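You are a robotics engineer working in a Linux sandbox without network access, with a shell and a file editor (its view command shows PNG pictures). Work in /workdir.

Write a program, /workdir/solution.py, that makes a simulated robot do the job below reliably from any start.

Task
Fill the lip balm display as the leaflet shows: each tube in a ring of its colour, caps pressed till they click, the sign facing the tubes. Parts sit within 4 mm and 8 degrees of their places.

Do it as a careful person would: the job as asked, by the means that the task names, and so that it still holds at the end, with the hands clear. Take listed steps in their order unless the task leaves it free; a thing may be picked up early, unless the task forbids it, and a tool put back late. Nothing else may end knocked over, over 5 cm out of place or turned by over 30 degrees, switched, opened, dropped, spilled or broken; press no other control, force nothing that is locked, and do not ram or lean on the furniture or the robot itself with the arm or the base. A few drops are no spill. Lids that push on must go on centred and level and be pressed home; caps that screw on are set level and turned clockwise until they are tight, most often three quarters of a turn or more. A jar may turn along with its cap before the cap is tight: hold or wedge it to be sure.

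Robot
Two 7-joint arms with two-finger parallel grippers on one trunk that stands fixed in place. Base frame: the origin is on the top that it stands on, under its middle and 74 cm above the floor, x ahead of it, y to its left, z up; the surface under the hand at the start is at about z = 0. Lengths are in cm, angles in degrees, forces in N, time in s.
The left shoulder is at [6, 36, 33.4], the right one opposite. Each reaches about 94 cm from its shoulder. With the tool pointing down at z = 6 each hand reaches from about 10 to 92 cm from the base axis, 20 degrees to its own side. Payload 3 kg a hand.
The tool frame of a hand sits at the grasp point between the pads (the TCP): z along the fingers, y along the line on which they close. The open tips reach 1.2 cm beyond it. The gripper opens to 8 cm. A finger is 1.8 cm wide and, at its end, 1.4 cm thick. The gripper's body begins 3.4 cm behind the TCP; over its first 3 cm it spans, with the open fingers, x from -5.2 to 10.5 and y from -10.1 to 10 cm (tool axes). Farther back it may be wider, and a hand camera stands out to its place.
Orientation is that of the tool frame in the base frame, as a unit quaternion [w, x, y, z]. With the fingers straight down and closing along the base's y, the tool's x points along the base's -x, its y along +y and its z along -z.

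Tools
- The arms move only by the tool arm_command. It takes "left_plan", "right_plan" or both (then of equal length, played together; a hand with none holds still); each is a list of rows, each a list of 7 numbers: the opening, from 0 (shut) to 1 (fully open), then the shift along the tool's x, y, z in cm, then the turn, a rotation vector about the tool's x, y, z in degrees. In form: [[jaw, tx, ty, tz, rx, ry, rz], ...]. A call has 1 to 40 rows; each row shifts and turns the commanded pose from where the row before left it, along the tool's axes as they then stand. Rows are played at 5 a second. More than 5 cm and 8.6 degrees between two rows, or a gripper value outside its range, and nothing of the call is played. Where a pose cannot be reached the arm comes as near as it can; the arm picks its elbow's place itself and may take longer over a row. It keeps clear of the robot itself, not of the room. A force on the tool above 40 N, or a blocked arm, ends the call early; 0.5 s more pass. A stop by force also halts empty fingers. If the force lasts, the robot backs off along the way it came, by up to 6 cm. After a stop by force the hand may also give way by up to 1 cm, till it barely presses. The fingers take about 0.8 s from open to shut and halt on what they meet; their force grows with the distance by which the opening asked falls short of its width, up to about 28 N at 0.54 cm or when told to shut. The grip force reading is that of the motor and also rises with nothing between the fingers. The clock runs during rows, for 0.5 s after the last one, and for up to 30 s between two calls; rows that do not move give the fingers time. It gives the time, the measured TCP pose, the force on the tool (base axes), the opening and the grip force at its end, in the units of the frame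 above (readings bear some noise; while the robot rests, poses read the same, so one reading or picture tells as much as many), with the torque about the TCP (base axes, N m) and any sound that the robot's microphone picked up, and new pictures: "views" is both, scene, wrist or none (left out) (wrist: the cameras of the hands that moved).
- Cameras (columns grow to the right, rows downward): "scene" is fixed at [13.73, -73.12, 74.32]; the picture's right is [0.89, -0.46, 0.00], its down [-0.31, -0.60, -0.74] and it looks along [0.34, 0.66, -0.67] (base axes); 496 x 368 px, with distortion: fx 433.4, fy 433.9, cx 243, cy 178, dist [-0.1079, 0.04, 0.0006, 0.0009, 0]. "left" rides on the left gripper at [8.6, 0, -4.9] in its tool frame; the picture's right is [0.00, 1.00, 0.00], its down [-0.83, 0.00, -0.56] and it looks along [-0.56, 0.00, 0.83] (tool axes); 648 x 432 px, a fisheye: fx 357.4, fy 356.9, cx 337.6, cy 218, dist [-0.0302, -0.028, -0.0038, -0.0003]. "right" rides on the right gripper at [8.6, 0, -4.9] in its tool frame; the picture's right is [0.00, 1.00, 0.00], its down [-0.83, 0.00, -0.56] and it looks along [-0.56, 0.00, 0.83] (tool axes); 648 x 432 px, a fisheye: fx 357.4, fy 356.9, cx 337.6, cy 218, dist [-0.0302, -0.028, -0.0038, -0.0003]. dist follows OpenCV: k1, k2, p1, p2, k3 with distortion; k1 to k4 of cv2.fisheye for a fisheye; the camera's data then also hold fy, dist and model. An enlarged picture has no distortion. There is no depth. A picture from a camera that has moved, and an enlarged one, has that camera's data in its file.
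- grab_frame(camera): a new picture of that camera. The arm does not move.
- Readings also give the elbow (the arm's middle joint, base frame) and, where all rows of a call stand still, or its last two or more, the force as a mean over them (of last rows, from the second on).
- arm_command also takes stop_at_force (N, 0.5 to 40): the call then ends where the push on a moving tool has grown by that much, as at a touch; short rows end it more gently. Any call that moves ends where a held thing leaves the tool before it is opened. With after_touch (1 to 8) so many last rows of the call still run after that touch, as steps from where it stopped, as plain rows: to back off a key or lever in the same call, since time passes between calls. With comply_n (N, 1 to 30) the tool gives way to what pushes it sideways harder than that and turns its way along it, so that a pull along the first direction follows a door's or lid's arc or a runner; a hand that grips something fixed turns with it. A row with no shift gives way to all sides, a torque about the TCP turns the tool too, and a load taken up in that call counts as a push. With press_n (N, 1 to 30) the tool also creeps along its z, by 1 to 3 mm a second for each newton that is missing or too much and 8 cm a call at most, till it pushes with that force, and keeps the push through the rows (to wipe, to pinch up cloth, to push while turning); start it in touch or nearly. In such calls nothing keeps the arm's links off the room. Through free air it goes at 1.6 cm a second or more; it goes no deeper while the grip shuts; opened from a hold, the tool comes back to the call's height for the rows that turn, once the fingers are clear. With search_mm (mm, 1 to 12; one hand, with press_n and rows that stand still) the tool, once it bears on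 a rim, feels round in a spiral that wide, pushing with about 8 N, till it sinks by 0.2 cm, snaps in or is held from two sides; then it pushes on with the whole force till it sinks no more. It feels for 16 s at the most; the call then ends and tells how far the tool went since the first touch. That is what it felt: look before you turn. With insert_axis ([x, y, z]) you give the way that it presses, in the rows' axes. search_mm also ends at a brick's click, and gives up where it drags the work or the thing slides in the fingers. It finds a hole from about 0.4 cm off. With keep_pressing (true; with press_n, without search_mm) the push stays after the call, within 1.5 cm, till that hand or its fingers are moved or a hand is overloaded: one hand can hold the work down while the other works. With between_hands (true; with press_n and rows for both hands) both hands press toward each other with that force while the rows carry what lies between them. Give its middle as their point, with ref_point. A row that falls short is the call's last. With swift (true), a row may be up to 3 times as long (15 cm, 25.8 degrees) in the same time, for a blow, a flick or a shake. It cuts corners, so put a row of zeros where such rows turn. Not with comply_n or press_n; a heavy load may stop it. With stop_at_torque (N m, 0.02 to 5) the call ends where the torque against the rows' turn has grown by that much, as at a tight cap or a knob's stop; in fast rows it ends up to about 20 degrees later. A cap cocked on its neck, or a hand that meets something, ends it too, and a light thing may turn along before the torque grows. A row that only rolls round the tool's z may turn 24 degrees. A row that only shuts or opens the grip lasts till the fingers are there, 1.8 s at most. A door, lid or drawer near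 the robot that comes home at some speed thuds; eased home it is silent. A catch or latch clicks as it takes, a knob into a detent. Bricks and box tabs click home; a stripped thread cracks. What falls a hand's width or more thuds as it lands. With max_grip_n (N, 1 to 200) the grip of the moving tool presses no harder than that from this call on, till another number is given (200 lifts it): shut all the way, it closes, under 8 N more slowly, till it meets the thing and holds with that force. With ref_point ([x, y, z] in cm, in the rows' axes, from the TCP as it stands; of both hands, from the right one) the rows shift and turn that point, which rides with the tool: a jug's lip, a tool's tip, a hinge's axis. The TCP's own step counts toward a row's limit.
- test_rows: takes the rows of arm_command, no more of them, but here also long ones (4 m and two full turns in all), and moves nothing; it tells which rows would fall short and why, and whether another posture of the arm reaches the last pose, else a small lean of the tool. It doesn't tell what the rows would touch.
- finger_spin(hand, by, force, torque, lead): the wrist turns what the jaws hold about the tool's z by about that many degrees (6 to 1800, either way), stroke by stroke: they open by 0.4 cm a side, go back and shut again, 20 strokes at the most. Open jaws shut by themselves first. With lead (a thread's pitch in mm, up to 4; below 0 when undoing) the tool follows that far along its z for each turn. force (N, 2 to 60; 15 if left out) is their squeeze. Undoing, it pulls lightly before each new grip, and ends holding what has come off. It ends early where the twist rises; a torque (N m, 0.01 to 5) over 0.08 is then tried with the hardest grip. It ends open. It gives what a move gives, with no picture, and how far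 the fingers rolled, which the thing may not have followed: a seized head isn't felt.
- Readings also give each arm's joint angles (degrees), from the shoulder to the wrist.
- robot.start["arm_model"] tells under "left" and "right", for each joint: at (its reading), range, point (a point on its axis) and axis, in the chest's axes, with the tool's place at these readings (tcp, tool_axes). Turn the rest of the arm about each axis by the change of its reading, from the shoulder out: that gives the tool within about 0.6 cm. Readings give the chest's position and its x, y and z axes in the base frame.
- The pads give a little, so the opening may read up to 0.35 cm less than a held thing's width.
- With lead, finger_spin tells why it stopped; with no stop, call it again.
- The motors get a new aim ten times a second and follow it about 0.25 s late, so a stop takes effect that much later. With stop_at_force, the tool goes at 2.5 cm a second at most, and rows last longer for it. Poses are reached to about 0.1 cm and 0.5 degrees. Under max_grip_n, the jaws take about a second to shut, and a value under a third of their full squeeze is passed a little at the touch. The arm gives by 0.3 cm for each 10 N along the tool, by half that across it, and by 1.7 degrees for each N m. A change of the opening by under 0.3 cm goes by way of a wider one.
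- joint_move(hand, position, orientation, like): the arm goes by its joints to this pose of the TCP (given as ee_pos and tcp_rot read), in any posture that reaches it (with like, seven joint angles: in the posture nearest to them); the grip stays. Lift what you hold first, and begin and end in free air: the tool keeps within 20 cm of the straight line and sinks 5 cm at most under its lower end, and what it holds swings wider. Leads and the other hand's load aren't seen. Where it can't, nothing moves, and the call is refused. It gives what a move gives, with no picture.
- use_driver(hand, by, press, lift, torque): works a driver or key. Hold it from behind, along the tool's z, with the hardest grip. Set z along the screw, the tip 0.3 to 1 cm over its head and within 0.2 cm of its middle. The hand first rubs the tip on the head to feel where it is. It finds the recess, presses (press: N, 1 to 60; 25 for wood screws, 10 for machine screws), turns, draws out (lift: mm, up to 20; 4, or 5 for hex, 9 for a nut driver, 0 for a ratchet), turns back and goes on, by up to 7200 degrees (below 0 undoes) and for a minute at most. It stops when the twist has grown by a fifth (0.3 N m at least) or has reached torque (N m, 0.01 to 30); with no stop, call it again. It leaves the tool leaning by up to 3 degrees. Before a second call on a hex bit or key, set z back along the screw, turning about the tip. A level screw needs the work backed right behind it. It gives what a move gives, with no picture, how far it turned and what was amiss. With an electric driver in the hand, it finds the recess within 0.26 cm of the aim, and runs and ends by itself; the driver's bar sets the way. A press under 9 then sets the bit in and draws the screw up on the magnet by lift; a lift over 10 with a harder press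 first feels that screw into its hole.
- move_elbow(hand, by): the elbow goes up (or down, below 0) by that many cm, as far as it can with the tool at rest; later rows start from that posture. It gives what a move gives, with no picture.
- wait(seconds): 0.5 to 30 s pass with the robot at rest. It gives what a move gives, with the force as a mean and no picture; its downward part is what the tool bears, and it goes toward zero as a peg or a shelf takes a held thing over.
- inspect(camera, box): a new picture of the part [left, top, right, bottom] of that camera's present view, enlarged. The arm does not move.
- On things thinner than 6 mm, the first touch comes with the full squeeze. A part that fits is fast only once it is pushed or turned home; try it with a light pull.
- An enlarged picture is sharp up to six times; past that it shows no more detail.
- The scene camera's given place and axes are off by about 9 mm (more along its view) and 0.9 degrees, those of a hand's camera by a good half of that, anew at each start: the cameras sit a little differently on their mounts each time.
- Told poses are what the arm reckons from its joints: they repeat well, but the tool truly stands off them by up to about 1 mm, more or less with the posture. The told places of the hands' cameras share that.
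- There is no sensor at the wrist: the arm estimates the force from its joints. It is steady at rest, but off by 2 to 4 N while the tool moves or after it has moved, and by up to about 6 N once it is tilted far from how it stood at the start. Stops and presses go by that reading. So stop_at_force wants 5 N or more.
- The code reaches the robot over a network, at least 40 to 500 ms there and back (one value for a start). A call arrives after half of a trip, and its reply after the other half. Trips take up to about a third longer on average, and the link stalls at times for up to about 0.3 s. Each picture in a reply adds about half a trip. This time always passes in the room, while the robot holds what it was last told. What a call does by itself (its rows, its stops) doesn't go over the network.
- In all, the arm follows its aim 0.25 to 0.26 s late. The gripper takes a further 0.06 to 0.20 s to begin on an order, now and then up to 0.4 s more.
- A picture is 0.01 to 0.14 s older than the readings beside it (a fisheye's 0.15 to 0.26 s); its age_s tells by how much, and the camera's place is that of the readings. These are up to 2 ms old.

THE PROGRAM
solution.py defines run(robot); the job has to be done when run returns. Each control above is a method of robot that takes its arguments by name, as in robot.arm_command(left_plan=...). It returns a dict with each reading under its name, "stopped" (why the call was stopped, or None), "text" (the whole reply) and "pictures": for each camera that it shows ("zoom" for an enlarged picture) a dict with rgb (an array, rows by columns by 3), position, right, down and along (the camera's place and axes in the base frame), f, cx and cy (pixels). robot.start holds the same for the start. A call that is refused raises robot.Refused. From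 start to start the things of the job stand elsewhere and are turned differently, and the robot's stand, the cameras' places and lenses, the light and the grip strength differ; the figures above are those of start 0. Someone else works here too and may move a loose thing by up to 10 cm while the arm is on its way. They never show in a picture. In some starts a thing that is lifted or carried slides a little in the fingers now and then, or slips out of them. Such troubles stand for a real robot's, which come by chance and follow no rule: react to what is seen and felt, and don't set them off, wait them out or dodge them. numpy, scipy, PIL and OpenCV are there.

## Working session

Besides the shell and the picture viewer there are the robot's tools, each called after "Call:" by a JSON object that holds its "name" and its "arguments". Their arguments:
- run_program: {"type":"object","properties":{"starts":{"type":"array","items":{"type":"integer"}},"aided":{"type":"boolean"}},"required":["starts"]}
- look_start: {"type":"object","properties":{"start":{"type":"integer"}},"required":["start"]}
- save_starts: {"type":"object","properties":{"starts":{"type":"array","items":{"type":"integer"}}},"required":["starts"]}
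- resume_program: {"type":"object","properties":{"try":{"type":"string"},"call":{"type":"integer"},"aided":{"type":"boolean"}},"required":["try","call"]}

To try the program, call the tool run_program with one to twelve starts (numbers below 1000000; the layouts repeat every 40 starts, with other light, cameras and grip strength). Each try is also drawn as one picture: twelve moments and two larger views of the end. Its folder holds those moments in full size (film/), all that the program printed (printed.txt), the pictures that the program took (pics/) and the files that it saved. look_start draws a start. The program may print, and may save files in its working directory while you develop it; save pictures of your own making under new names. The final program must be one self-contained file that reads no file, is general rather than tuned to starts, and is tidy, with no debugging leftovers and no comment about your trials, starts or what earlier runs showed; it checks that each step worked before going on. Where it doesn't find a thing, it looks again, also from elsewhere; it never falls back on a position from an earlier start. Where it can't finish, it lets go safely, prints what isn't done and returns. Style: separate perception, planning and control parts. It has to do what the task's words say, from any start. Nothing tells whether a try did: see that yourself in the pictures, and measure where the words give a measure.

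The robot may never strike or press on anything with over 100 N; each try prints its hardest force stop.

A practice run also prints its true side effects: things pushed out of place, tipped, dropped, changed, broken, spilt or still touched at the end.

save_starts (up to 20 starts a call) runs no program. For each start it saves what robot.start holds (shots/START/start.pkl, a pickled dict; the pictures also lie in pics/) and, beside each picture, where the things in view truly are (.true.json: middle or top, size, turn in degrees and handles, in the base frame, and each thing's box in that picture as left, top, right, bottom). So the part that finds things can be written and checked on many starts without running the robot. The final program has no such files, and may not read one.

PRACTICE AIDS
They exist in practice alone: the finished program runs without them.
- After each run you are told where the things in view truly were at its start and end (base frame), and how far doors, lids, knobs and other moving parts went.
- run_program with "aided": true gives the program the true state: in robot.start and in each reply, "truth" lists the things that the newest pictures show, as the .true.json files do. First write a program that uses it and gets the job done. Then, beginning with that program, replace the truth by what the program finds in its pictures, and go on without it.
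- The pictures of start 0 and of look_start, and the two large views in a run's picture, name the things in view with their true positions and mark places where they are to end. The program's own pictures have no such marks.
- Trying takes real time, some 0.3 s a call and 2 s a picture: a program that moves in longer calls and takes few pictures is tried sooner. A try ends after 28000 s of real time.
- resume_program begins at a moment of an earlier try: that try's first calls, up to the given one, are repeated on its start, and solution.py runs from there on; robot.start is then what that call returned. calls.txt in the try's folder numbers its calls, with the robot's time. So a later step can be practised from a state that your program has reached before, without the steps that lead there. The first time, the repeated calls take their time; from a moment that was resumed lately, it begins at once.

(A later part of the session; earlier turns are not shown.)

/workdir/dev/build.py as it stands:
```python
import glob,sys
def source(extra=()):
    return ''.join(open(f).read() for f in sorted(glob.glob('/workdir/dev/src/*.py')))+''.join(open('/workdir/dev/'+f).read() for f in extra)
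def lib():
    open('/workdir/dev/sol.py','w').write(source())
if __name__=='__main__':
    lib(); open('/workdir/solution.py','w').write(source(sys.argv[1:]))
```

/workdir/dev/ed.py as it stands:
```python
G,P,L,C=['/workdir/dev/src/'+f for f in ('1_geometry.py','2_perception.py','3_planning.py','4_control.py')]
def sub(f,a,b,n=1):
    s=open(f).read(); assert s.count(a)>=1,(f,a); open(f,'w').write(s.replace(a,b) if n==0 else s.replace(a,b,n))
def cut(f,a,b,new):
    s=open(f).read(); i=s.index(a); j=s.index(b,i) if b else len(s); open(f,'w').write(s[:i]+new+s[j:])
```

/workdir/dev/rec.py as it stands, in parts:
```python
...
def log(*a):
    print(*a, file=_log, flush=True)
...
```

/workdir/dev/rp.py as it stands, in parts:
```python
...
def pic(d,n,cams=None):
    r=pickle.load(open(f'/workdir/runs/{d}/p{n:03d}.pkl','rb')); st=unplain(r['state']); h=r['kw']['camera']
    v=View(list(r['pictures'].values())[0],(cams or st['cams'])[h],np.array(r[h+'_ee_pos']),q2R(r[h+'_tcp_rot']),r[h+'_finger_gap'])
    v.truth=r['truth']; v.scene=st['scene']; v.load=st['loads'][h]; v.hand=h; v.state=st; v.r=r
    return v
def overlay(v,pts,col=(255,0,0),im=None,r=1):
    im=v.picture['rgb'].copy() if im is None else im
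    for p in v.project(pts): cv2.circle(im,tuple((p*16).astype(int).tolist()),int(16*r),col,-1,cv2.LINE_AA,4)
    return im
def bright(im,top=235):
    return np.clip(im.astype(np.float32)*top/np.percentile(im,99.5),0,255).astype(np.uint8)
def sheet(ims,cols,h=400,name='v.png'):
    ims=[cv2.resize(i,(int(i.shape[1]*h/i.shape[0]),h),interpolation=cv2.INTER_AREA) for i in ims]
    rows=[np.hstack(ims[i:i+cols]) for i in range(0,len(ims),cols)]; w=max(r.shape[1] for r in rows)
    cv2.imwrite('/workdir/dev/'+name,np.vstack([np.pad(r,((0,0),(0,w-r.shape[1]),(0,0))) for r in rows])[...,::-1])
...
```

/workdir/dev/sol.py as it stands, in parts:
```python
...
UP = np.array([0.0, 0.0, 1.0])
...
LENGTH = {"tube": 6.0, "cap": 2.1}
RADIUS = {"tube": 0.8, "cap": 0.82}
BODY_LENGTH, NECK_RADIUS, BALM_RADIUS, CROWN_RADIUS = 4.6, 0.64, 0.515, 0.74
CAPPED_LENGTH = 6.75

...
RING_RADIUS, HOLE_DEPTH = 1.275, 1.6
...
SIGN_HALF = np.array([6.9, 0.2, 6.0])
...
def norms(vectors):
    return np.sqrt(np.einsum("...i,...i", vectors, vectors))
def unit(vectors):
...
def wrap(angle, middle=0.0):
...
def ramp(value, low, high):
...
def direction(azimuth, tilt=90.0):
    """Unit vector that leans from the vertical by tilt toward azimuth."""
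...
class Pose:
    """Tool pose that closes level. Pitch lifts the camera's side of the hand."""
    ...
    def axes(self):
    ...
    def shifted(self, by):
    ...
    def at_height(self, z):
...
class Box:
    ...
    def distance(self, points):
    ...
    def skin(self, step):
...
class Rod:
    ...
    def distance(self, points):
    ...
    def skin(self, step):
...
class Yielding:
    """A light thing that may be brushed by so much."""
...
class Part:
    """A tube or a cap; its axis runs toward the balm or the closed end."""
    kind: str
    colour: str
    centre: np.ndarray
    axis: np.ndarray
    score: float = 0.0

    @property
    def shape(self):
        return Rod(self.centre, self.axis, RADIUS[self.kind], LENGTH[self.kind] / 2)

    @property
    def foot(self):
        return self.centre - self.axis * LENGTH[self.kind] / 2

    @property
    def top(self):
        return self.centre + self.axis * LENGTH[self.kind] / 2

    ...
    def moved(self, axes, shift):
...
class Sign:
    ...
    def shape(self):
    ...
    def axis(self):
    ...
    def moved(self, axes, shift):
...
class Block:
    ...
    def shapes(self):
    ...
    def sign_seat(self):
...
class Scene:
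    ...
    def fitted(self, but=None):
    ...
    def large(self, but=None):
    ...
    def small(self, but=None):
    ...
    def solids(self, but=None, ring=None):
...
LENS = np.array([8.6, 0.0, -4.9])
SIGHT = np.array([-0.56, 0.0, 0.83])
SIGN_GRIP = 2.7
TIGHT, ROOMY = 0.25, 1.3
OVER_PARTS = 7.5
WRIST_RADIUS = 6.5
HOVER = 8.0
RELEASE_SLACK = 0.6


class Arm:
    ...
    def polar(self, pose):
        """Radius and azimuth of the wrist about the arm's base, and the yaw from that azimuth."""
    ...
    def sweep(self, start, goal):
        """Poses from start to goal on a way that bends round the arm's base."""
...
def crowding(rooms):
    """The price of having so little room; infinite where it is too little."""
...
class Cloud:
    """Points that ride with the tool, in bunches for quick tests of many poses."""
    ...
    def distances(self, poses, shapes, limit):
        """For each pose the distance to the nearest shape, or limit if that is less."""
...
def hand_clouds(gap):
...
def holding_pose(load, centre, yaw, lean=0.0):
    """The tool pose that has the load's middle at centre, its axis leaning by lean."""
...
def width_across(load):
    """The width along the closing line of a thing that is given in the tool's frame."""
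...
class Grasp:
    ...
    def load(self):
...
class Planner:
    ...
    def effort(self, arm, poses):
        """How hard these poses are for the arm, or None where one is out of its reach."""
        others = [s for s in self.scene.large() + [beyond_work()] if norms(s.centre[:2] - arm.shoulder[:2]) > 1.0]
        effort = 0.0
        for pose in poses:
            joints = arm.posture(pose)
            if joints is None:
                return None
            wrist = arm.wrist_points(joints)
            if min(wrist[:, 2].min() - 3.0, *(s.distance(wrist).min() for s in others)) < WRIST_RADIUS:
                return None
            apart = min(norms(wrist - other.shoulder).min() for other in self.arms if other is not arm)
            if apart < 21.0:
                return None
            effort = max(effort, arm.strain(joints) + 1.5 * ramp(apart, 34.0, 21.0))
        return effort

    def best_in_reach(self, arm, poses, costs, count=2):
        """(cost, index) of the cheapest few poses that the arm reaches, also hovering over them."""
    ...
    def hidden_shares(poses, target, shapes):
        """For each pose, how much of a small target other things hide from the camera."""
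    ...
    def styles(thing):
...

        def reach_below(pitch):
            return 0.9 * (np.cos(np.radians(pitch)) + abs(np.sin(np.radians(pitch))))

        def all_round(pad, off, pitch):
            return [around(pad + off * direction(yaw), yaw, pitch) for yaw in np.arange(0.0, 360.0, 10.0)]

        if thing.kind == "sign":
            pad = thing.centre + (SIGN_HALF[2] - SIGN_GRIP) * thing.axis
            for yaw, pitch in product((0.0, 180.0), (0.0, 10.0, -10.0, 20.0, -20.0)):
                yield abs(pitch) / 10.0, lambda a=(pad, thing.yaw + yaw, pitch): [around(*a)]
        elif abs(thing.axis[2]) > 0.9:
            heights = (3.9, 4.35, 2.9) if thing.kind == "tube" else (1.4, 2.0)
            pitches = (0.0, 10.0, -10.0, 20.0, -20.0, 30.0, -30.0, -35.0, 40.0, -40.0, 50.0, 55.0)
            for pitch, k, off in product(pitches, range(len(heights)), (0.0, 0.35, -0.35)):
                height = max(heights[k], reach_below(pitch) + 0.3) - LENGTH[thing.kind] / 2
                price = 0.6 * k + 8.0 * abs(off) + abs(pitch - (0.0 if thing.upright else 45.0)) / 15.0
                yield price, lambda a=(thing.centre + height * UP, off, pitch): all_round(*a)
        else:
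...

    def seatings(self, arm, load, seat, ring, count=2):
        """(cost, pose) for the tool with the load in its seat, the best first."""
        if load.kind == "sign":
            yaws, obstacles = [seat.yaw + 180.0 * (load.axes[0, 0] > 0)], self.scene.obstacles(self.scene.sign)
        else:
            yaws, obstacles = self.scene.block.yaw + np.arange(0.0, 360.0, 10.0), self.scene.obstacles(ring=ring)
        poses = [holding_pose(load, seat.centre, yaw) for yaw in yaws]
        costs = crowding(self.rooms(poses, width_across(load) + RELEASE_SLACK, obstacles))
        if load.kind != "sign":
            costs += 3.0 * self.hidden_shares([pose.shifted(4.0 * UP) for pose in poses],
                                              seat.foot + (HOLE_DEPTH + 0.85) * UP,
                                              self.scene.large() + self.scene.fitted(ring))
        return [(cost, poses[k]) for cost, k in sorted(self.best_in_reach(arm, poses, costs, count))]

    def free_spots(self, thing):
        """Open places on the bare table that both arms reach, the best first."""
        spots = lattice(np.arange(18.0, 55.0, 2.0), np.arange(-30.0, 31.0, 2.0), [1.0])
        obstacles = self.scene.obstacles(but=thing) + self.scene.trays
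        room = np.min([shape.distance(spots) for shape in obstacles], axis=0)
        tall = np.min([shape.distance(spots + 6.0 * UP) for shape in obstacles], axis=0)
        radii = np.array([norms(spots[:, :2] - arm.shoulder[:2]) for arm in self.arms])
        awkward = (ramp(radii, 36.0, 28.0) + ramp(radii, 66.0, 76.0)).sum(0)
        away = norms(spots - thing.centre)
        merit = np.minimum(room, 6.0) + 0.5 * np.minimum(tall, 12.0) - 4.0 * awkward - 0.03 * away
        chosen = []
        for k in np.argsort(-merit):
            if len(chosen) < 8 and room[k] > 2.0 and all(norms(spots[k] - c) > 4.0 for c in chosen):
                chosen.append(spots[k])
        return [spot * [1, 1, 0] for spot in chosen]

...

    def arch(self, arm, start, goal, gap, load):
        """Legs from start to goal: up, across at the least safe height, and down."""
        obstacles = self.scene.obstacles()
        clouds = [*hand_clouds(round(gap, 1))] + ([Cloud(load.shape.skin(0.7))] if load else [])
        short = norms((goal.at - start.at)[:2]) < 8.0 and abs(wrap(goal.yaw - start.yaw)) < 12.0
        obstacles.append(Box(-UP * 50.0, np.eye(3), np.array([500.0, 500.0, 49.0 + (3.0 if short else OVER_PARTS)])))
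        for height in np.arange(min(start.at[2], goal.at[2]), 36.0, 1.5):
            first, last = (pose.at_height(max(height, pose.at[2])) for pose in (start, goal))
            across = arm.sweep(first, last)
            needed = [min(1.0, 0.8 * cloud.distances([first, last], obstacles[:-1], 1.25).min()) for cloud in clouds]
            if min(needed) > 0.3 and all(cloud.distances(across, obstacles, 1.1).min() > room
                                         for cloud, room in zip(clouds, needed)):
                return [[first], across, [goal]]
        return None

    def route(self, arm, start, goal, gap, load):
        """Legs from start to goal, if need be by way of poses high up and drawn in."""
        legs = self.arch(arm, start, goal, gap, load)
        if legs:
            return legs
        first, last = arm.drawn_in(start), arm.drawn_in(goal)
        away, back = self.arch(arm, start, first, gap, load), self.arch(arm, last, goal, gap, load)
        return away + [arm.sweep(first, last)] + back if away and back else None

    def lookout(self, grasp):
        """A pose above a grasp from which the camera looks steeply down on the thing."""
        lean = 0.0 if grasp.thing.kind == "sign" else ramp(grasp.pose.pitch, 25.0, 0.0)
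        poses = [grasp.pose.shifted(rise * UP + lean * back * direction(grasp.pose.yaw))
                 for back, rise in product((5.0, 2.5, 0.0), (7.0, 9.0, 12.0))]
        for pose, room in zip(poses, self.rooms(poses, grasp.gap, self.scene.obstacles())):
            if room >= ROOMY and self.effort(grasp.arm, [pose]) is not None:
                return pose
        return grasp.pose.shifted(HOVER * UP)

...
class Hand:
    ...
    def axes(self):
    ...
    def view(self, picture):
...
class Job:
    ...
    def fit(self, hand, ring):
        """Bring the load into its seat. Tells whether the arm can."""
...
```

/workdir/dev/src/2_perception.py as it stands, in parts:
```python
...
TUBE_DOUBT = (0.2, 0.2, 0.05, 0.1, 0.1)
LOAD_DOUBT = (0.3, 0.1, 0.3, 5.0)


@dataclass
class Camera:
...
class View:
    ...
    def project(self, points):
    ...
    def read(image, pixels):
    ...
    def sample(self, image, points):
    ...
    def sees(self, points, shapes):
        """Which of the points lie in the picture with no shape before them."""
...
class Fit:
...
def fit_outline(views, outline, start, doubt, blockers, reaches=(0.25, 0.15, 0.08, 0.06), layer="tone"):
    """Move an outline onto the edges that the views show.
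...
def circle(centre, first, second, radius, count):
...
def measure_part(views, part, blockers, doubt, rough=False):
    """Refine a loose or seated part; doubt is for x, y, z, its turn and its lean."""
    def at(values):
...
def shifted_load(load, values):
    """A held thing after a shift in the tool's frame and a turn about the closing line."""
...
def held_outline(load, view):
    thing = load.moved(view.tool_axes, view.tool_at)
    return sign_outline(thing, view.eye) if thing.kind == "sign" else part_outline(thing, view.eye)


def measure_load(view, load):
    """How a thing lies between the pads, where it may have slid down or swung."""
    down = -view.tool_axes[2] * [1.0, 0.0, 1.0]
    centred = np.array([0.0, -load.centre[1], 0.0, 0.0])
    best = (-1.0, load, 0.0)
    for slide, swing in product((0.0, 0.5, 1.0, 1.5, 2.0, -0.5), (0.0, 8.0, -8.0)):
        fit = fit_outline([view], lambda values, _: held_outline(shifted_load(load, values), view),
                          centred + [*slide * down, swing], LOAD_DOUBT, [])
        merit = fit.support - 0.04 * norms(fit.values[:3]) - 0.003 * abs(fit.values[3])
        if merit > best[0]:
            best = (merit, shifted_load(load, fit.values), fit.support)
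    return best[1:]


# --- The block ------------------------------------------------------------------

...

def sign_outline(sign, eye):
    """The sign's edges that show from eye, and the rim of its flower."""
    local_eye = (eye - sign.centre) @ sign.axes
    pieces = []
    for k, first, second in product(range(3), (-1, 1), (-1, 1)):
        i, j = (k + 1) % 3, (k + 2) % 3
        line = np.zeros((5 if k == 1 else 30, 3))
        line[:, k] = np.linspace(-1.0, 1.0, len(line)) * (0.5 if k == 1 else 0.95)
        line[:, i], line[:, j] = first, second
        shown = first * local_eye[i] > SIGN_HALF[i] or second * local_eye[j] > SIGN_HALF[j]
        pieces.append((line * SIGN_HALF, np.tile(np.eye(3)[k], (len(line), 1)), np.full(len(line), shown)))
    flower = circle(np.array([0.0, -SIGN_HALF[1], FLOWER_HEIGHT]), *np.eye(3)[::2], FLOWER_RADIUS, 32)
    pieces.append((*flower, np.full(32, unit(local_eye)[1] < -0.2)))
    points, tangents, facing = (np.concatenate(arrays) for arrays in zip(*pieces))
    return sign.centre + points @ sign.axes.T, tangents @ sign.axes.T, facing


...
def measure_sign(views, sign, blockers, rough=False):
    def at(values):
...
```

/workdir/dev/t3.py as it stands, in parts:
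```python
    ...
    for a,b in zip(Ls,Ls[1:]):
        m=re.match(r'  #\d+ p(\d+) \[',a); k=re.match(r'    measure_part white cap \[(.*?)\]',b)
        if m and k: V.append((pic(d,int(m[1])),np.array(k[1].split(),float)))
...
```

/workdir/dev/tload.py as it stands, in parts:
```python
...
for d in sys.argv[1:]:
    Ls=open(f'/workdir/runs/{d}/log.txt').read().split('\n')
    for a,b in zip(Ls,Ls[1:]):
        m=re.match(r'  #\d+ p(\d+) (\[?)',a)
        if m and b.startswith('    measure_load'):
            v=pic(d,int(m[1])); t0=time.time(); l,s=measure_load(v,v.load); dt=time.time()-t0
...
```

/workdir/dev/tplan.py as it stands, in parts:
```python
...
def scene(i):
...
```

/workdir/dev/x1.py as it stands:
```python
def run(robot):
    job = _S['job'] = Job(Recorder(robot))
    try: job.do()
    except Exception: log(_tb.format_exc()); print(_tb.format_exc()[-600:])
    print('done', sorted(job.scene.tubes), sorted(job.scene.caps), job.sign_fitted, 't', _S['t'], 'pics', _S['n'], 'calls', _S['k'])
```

```bash
cd /workdir/dev; cat > t.py <<'E'
from rp import *
ims=[]
for d,n in (('013_start41',27),('013_start41',73),('013_start40',37),('013_start40',69),('013_start46',67),('013_start46',63)):
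    v=pic(d,n); l,s=measure_load(v,v.load)
    im=bright(v.picture['rgb']); z=1
    p,_,f=held_outline(l,v); f&=v.sees(p,[])
    if im.shape[1]==648:
        c=v.project(l.moved(v.tool_axes,v.tool_at).centre).astype(int); im=overlay(v,p[f],im=im,r=.5); im=im[max(c[1]-130,0):c[1]+130,c[0]-130:c[0]+130]
    else: im=overlay(v,p[f],im=im,r=1.5)
    ims.append(cv2.resize(im,(500,500),interpolation=cv2.INTER_CUBIC)); print(v.picture['rgb'].shape)
sheet(ims,3,500)
E
OMP_NUM_THREADS=1 python t.py
```

```text
(432, 648, 3)
(648, 648, 3)
(432, 648, 3)
(648, 648, 3)
(432, 648, 3)
(648, 648, 3)
```

View /workdir/dev/v.png

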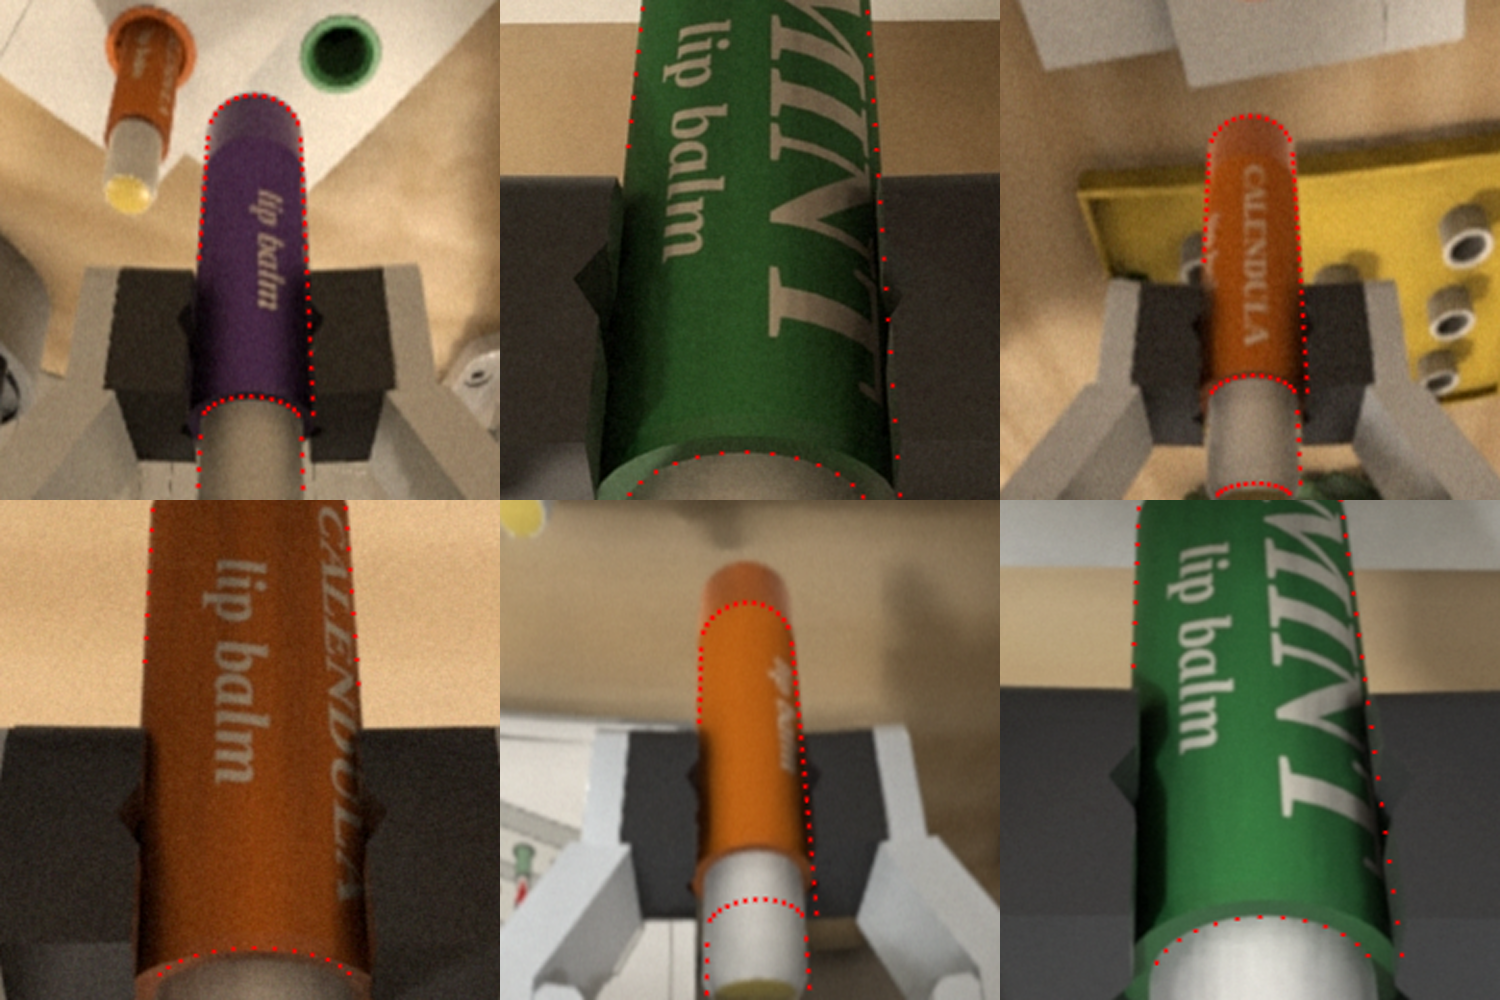

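```bash
cd /workdir/dev; cat > t.py <<'E'
from ed import *
sub(P,'''def measure_load(view, load):''','''def neck_contrast(view, tube):
    """How clearly the coloured body ends and the white neck begins just where this pose has it."""
    side = unit(np.cross(tube.axis, view.eye - tube.centre))
    around = direction(np.arange(-40.0, 41.0, 10.0))[:, :2] @ [np.cross(side, tube.axis), side]
    body, neck = (np.percentile(view.sample(view.pallor, tube.foot + level * tube.axis + radius * around)[:, 0], 30)
                  for level, radius in ((BODY_LENGTH - 0.3, RADIUS["tube"]), (BODY_LENGTH + 0.3, NECK_RADIUS)))
    return ramp((neck + 0.02) / (body + 0.02), 1.1, 1.7)


def measure_load(view, load):''')
sub(P,'''        merit = fit.support - 0.04 * norms(fit.values[:3]) - 0.003 * abs(fit.values[3])
        if merit > best[0]:
            best = (merit, shifted_load(load, fit.values), fit.support)''','''        found = shifted_load(load, fit.values)
        merit = fit.support - 0.04 * norms(fit.values[:3]) - 0.003 * abs(fit.values[3])
        if load.kind == "tube":
            merit += 0.5 * neck_contrast(view, found.moved(view.tool_axes, view.tool_at))
        if merit > best[0]:
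            best = (merit, found, fit.support)''')
sub(P,'return sign_outline(thing, view.eye) if','return sign_outline(thing, view.eye, 24) if')
sub(P,'def sign_outline(sign, eye):','def sign_outline(sign, eye, across=5):')
sub(P,'np.zeros((5 if k == 1 else 30, 3))','np.zeros((across if k == 1 else 30, 3))')
E
python t.py; python - <<'E'
s=open('/workdir/dev/tload.py').read()
s=s.replace("        if m and b.startswith('    measure_load'):","        if m and b.startswith('    measure_load') and not (d=='013_start46' and int(m[1])>95):")
open('/workdir/dev/tload.py','w').write(s)
E
export OMP_NUM_THREADS=1; python build.py rec.py x1.py; (python tload.py 013_start41 013_start40 >a.txt 2>&1 & sleep 1; python tload.py 013_start43 013_start46 > b.txt 2>&1; wait); cat a.txt b.txt
```

```text
013_start41 033 tube [ err [-0.25 -0.06 -0.15] 0.77 perturbed 1.4 -12 [-0.85  0.05 -0.32] 0.69
013_start41 108 sign  err [-0.01 -0.07 -0.66] 0.81 perturbed 0.4 -11 [ 0.03  0.   -0.2 ] 0.79
013_start41 109 sign  err [-0.12 -0.07 -0.61] 0.88 perturbed 0.7 -7 [ 0.01 -0.   -0.12] 0.85
013_start40 022 tube  err [-0.13 -0.22  0.18] 0.69 perturbed 0.2 2 [-0.24  0.    0.23] 0.72
013_start40 023 tube [ err [-0.13 -0.1  -0.11] 0.93 perturbed 0.5 4 [-0.33 -0.01 -0.15] 0.96
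013_start40 027 tube  err [0.07 0.02 0.4 ] 0.71 perturbed 0.3 11 [ 0.56 -0.02  0.3 ] 0.7
013_start40 032 tube  err [-0.14  0.21  0.06] 0.89 perturbed 1.1 10 [ 0.2   0.01 -0.09] 0.87
013_start40 063 tube [ err [ 0.05  0.05 -0.01] 0.99 perturbed 0.3 11 [ 0.27  0.   -0.26] 0.72
013_start40 073 tube  err [-0.34 -0.   -0.12] 0.87 perturbed 0.5 1 [-0.04 -0.    0.04] 0.88
('tube', '') 14 [-0.16  0.07 -0.02  0.84  2.08  0.13  0.37] [0.09 0.05 0.16 0.09 2.18 0.17 0.06]
('tube', '[') 17 [-0.08  0.05 -0.02  0.9  -0.36  0.14  0.35] [0.08 0.04 0.09 0.06 1.76 0.22 0.06]
('cap', '') 13 [-0.01  0.07 -0.06  0.89  0.85  0.04  0.25] [0.07 0.03 0.1  0.04 0.68 0.03 0.04]
('cap', '[') 13 [-0.05  0.07 -0.05  0.93 -0.55  0.02  0.25] [0.05 0.03 0.07 0.06 0.38 0.01 0.03]
('sign', '') 2 [-0.04 -0.09 -0.63  0.85 -0.14  0.16  0.45] [0.05 0.02 0.03 0.04 0.63 0.04 0.02]
013_start43 032 tube  err [-0.04  0.04  0.02] 0.7 perturbed 0.9 10 [0.8  0.01 0.12] 0.68
013_start43 088 cap [ err [0.03 0.08 0.07] 0.83 perturbed 0.4 3 [ 0.28 -0.   -0.03] 0.79
013_start46 027 tube  err [0.02 0.06 0.11] 0.77 perturbed 1.5 -11 [-0.44  0.01 -0.44] 0.7
013_start46 092 sign  err [-0.24  0.15  0.76] 0.68 perturbed 0.5 1 [ 0.01 -0.02 -0.21] 0.69
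013_start46 093 sign  err [-0.14  0.16  0.36] 0.7 perturbed 0.8 10 [0.01 0.02 0.2 ] 0.71
013_start46 094 sign  err [-0.17  0.22  0.9 ] 0.67 perturbed 0.1 6 [-0.14  0.01 -0.04] 0.69
013_start46 095 sign  err [-0.16  0.25  0.96] 0.63 perturbed 1.0 -11 [-0.23 -0.04 -0.61] 0.69
('tube', '') 14 [-0.03  0.04  0.02  0.78  1.12  0.13  0.32] [0.08 0.03 0.09 0.06 0.74 0.24 0.04]
('tube', '[') 14 [ 0.01  0.02  0.06  0.9  -0.8   0.03  0.34] [0.04 0.05 0.04 0.04 0.92 0.03 0.05]
('cap', '') 12 [ 0.02  0.02 -0.01  0.91  0.57  0.03  0.26] [0.05 0.03 0.07 0.06 0.68 0.03 0.05]
('cap', '[') 12 [-0.01  0.01 -0.01  0.94 -0.45  0.05  0.28] [0.03 0.04 0.06 0.05 0.29 0.08 0.05]
('sign', '') 4 [0.2  0.18 0.75 0.67 0.25 0.3  0.43] [0.04 0.04 0.23 0.02 0.25 0.2  0.08]
```

```bash
cd /workdir/dev; cat > t.py <<'E'
from ed import *
cut(P,'def measure_load(','# --- The block','''def measure_load(view, load):
    """How a thing lies between the pads. A tube or cap may have slid down or swung."""
    down = -view.tool_axes[2] * [1.0, 0.0, 1.0]
    centred = np.array([0.0, -load.centre[1], 0.0, 0.0])
    starts = [(0.0, 0.0)] if load.kind == "sign" else product((0.0, 0.5, 1.0, 1.5, 2.0, -0.5), (0.0, 8.0, -8.0))
    best = (-1.0, load, 0.0)
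    for slide, swing in starts:
        fit = fit_outline([view], lambda values, _: held_outline(shifted_load(load, values), view),
                          centred + [*slide * down, swing], SIGN_DOUBT if load.kind == "sign" else LOAD_DOUBT, [])
        found = shifted_load(load, fit.values)
        merit = fit.support - 0.1 * norms(fit.values[:3]) - 0.006 * abs(fit.values[3])
        if load.kind == "tube":
            merit += 0.5 * neck_contrast(view, found.moved(view.tool_axes, view.tool_at))
        if merit > best[0]:
            best = (merit, found, fit.support)
    return best[1:]


def seated(views, seat, blockers):
    """How far over its seat a tube, a cap or the sign stands, or None if it is not there."""
    if seat.kind == "sign":
        found, support = measure_sign(views, seat, blockers)
    else:
        found, support = max((measure_part(views, replace(seat, centre=seat.centre + rise * UP), blockers, SEAT_DOUBT)
                              for rise in (0.0, 0.45)), key=lambda result: result[1])
    offset = found.centre - seat.centre
    return offset[2] if support > 0.5 and norms(offset[:2]) < 0.4 else None


''')
sub(P,'LOAD_DOUBT = (0.3, 0.1, 0.3, 5.0)\n','LOAD_DOUBT = (0.3, 0.1, 0.3, 5.0)\nSIGN_DOUBT = (0.3, 0.05, 0.01, 0.05)\nSEAT_DOUBT = (0.1, 0.1, 0.1, 0.1, 0.1)\n')
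E
python t.py; cat > tseat.py <<'E'
from rp import *
res={}
for d in sys.argv[1:]:
    Ls=open(f'/workdir/runs/{d}/log.txt').read().split('\n'); step=None
    for a,b in zip(Ls,Ls[1:]):
        k=re.match(r'attempt @\d+ (\w+) (\w+)',a)
        if k: step=k.groups()
        m=re.match(r'  #\d+ p(\d+) \[',a)
        if m and step and not b.startswith('    m'):
            v=pic(d,int(m[1])); sc=v.scene; kind=step[0]
            if kind=='sign':
                f,s=measure_sign([v],sc.block.sign_seat(),sc.fitted()); print('sign',f.centre-sc.block.sign_seat().centre,s); continue
            ring=int(step[1]); bl=sc.fitted(ring)+sc.block.shapes()
            def t(kind,ring,bl,tag):
                seat=sc.block.seat(ring,kind,'')
                if v.sees(seat.top[None]+.3*UP,[]).all():
                    f,s=max((measure_part([v],replace(seat,centre=seat.centre+r*UP),bl,SEAT_DOUBT) for r in (0,.45)),key=lambda r:r[1])
                    res.setdefault(tag,[]).append([s,norms((f.centre-seat.centre)[:2]),f.centre[2]-seat.centre[2]])
            t(kind,ring,bl,kind+'+')
            if kind=='tube':
                t('cap',ring,bl,'cap-')
                for r in set(range(7))-sc.tubes: t('tube',r,sc.fitted()+sc.block.shapes(),'tube-')
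for k,r in res.items(): print(k,len(r),np.percentile(r,[0,10,50,90,100],axis=0).T,sep='\n')
E
export OMP_NUM_THREADS=1; python tseat.py 013_start4{0,1,3,6}
```

```text
sign [-0.02 -0.08 -0.  ] 0.673469387755102
tube+
28
[[ 0.81  0.86  0.93  0.96  1.  ]
 [ 0.01  0.03  0.06  0.14  0.21]
 [-0.03  0.    0.03  0.13  0.3 ]]
cap-
28
[[ 0.11  0.14  0.22  0.35  0.38]
 [ 0.04  0.04  0.07  0.12  0.13]
 [-0.03  0.02  0.05  0.17  0.48]]
tube-
18
[[ 0.09  0.1   0.18  0.29  0.44]
 [ 0.01  0.01  0.05  0.09  0.14]
 [-0.09 -0.05  0.41  0.48  0.49]]
cap+
25
[[ 0.72  0.77  0.85  0.93  0.95]
 [ 0.02  0.03  0.05  0.12  0.15]
 [-0.02 -0.01  0.02  0.27  0.4 ]]
```

```bash
cd /workdir/dev; cat > t.py <<'E'
from ed import *
sub(P,'support > 0.5 and norms(offset[:2]) < 0.4','support > 0.55 and norms(offset[:2]) < 0.4')
cut(P,'def seated(','# --- The block','''def is_seated(views, seat, blockers):
    """Whether a tube, a cap or the sign stands in this seat, or all but."""
    if seat.kind == "sign":
        found, support = measure_sign(views, seat, blockers)
    else:
        found, support = max((measure_part(views, replace(seat, centre=seat.centre + rise * UP), blockers, SEAT_DOUBT)
                              for rise in (0.0, CLICK_TRAVEL)), key=lambda result: result[1])
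    return support > (0.45 if seat.kind == "sign" else 0.55) and norms((found.centre - seat.centre)[:2]) < 0.4


def hollowness(view, cap):
    """The end of a cap that faces the view (1 or -1 along its axis), and how uneven its shade is."""
    end = np.sign((view.eye - cap.centre) @ cap.axis)
    first, second = np.linalg.svd(cap.axis[None])[2][1:]
    middle = cap.centre + end * cap.axis * LENGTH["cap"] / 2
    disc = np.vstack([circle(middle, first, second, radius, 24)[0] for radius in (0.15, 0.3, 0.45, 0.55)])
    dark, light = np.percentile(view.sample(view.tone, disc)[:, 2], (5, 95))
    return end, light - dark


''')
sub(G,'CAPPED_LENGTH = 6.75','CAPPED_LENGTH, CLICK_TRAVEL = 6.75, 0.45')
sub(G,'''    score: float = 0.0

    @property
    def shape(self):
        return Rod''','''    score: float = 0.0
    ends_known: bool = False

    @property
    def shape(self):
        return Rod''')
# planner
sub(L,'RELEASE_SLACK = 0.6\n','RELEASE_SLACK = 0.6\nEARLY_RELEASE = 0.9\n')
sub(L,'''            if apart < 21.0:''','''            if apart < 19.0:''')
sub(L,'1.5 * ramp(apart, 34.0, 21.0))','1.5 * ramp(apart, 34.0, 21.0) + ramp(apart, 23.0, 19.0))')
sub(L,'''            pad = thing.centre + (SIGN_HALF[2] - SIGN_GRIP) * thing.axis
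            for yaw, pitch in product((0.0, 180.0), (0.0, 10.0, -10.0, 20.0, -20.0)):
                yield abs(pitch) / 10.0, lambda a=(pad, thing.yaw + yaw, pitch): [around(*a)]''','''            for depth, yaw, pitch in product((2.5, 1.6), (0.0, 180.0), (0.0, 10.0, -10.0, 20.0, -20.0)):
                pad = thing.centre + (SIGN_HALF[2] - depth) * thing.axis
                yield abs(pitch) / 10.0 + 2.5 - depth, lambda a=(pad, thing.yaw + yaw, pitch): [around(*a)]''')
sub(L,'SIGN_GRIP = 2.7\n','')
cut(L,'    def seatings(','    def free_spots','''    def seatings(self, arm, load, seat, ring, count=2):
        """(cost, pose) for the tool when it lets go of the load in its seat, the best first.

        Where the hand has no room so low, a tube is let go once its foot is in the ring.
        """
        if load.kind == "sign":
            yaws, obstacles = [seat.yaw + 180.0 * (load.axes[0, 0] > 0)], self.scene.obstacles(self.scene.sign)
        else:
            yaws, obstacles = self.scene.block.yaw + np.arange(0.0, 360.0, 10.0), self.scene.obstacles(ring=ring)
        for short in (0.0, EARLY_RELEASE) if load.kind == "tube" else (0.0,):
            poses = [holding_pose(load, seat.centre + short * UP, yaw) for yaw in yaws]
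            costs = crowding(self.rooms(poses, width_across(load) + RELEASE_SLACK, obstacles)) + 5.0 * short
            if load.kind != "sign":
                costs += 3.0 * self.hidden_shares([pose.shifted(4.0 * UP) for pose in poses],
                                                  seat.foot + (HOLE_DEPTH + 0.85) * UP,
                                                  self.scene.large() + self.scene.fitted(ring))
            found = sorted(self.best_in_reach(arm, poses, costs, count))
            if found:
                return [(cost, poses[k]) for cost, k in found]
        return []

''')
cut(L,'    def arch(','    def route(','''    def arch(self, arm, start, goal, gap, load):
        """Legs from start to goal: up, across at the least safe height, and down."""
        clouds = [*hand_clouds(round(gap, 1))] + ([Cloud(load.shape.skin(0.7))] if load else [])
        short = norms((goal.at - start.at)[:2]) < 8.0 and abs(wrap(goal.yaw - start.yaw)) < 12.0
        obstacles = self.scene.obstacles()
        below = [Box(-UP * 50.0, np.eye(3), np.array([500.0, 500.0, 50.0 + (2.0 if short else OVER_PARTS)]))]
        if not short:
            below += [Yielding(shape, -1.5) for shape in self.scene.fitted() + self.scene.small()]
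            below += [Yielding(self.scene.sign.shape, -3.0)] if self.scene.sign else []
        for height in np.arange(min(start.at[2], goal.at[2]), 36.0, 1.5):
            first, last = (pose.at_height(max(height, pose.at[2])) for pose in (start, goal))
            across = arm.sweep(first, last)
            needed = [min(1.2, 0.8 * cloud.distances([first, last], obstacles, 1.5).min()) for cloud in clouds]
            if min(needed) > 0.3 and all(cloud.distances(across, obstacles + below, 1.3).min() > room
                                         for cloud, room in zip(clouds, needed)):
                return [[first], across, [goal]]
        return None

''')
sub(L,'OVER_PARTS = 7.5','OVER_PARTS = 6.5')
cut(L,'    def lookout(',None,'''    def shows(self, pose, thing):
        """Whether the camera has a free view of a small thing from this pose."""
        return self.hidden_shares([pose], thing.centre + 0.5 * UP, self.scene.solids(but=thing))[0] < 0.4

    def lookout(self, grasp):
        """A pose above a grasp from which the camera looks steeply down on the thing."""
        lean = 0.0 if grasp.thing.kind == "sign" else ramp(grasp.pose.pitch, 25.0, 0.0)
        poses = [grasp.pose.shifted(rise * UP + lean * back * direction(grasp.pose.yaw))
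                 for back, rise in product((5.0, 2.5, 0.0), (7.0, 9.0, 12.0))]
        for pose, room in zip(poses, self.rooms(poses, grasp.gap, self.scene.obstacles())):
            if room >= ROOMY and self.effort(grasp.arm, [pose]) is not None:
                return pose
        return grasp.pose.shifted(HOVER * UP)

    @staticmethod
    def aimed(target, yaw, pitch, distance):
        """The tool pose whose camera looks at target from that distance."""
        pose = Pose(target, yaw, pitch)
        return pose.shifted(-pose.axes @ (LENS + distance * SIGHT))

    def viewpoints(self, arm, target, distances, count, yaws=range(0, 360, 20), pitches=(0.0, 20.0)):
        """Poses with a free view of target from ways as different as the arm allows, in order of twist."""
        poses = [self.aimed(target, *way) for way in product(yaws, pitches, distances)]
        rooms = self.rooms(poses, 8.0, self.scene.obstacles(), limit=2.5)
        hidden = self.hidden_shares(poses, target, [s for s in self.scene.large() if s.distance(target) > 0.85])
        rated = [(self.effort(arm, [pose]), pose) for pose, fit in zip(poses, (rooms > 2.0) & (hidden < 0.4)) if fit]
        rated = sorted((r for r in rated if r[0] is not None), key=lambda r: r[0])
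        poses = [pose for k, (effort, pose) in enumerate(rated) if effort < 0.8 or k < 2 * count]
        chosen = poses[:1]
        while len(chosen) < min(count, len(poses)):
            chosen.append(max(poses, key=lambda p: min(
                np.linalg.norm(p.axes - c.axes) + 0.02 * norms(p.at - c.at) for c in chosen)))
        return sorted(chosen, key=lambda pose: arm.polar(pose)[2])
''')
E
python t.py
```

```text
(no output)
```

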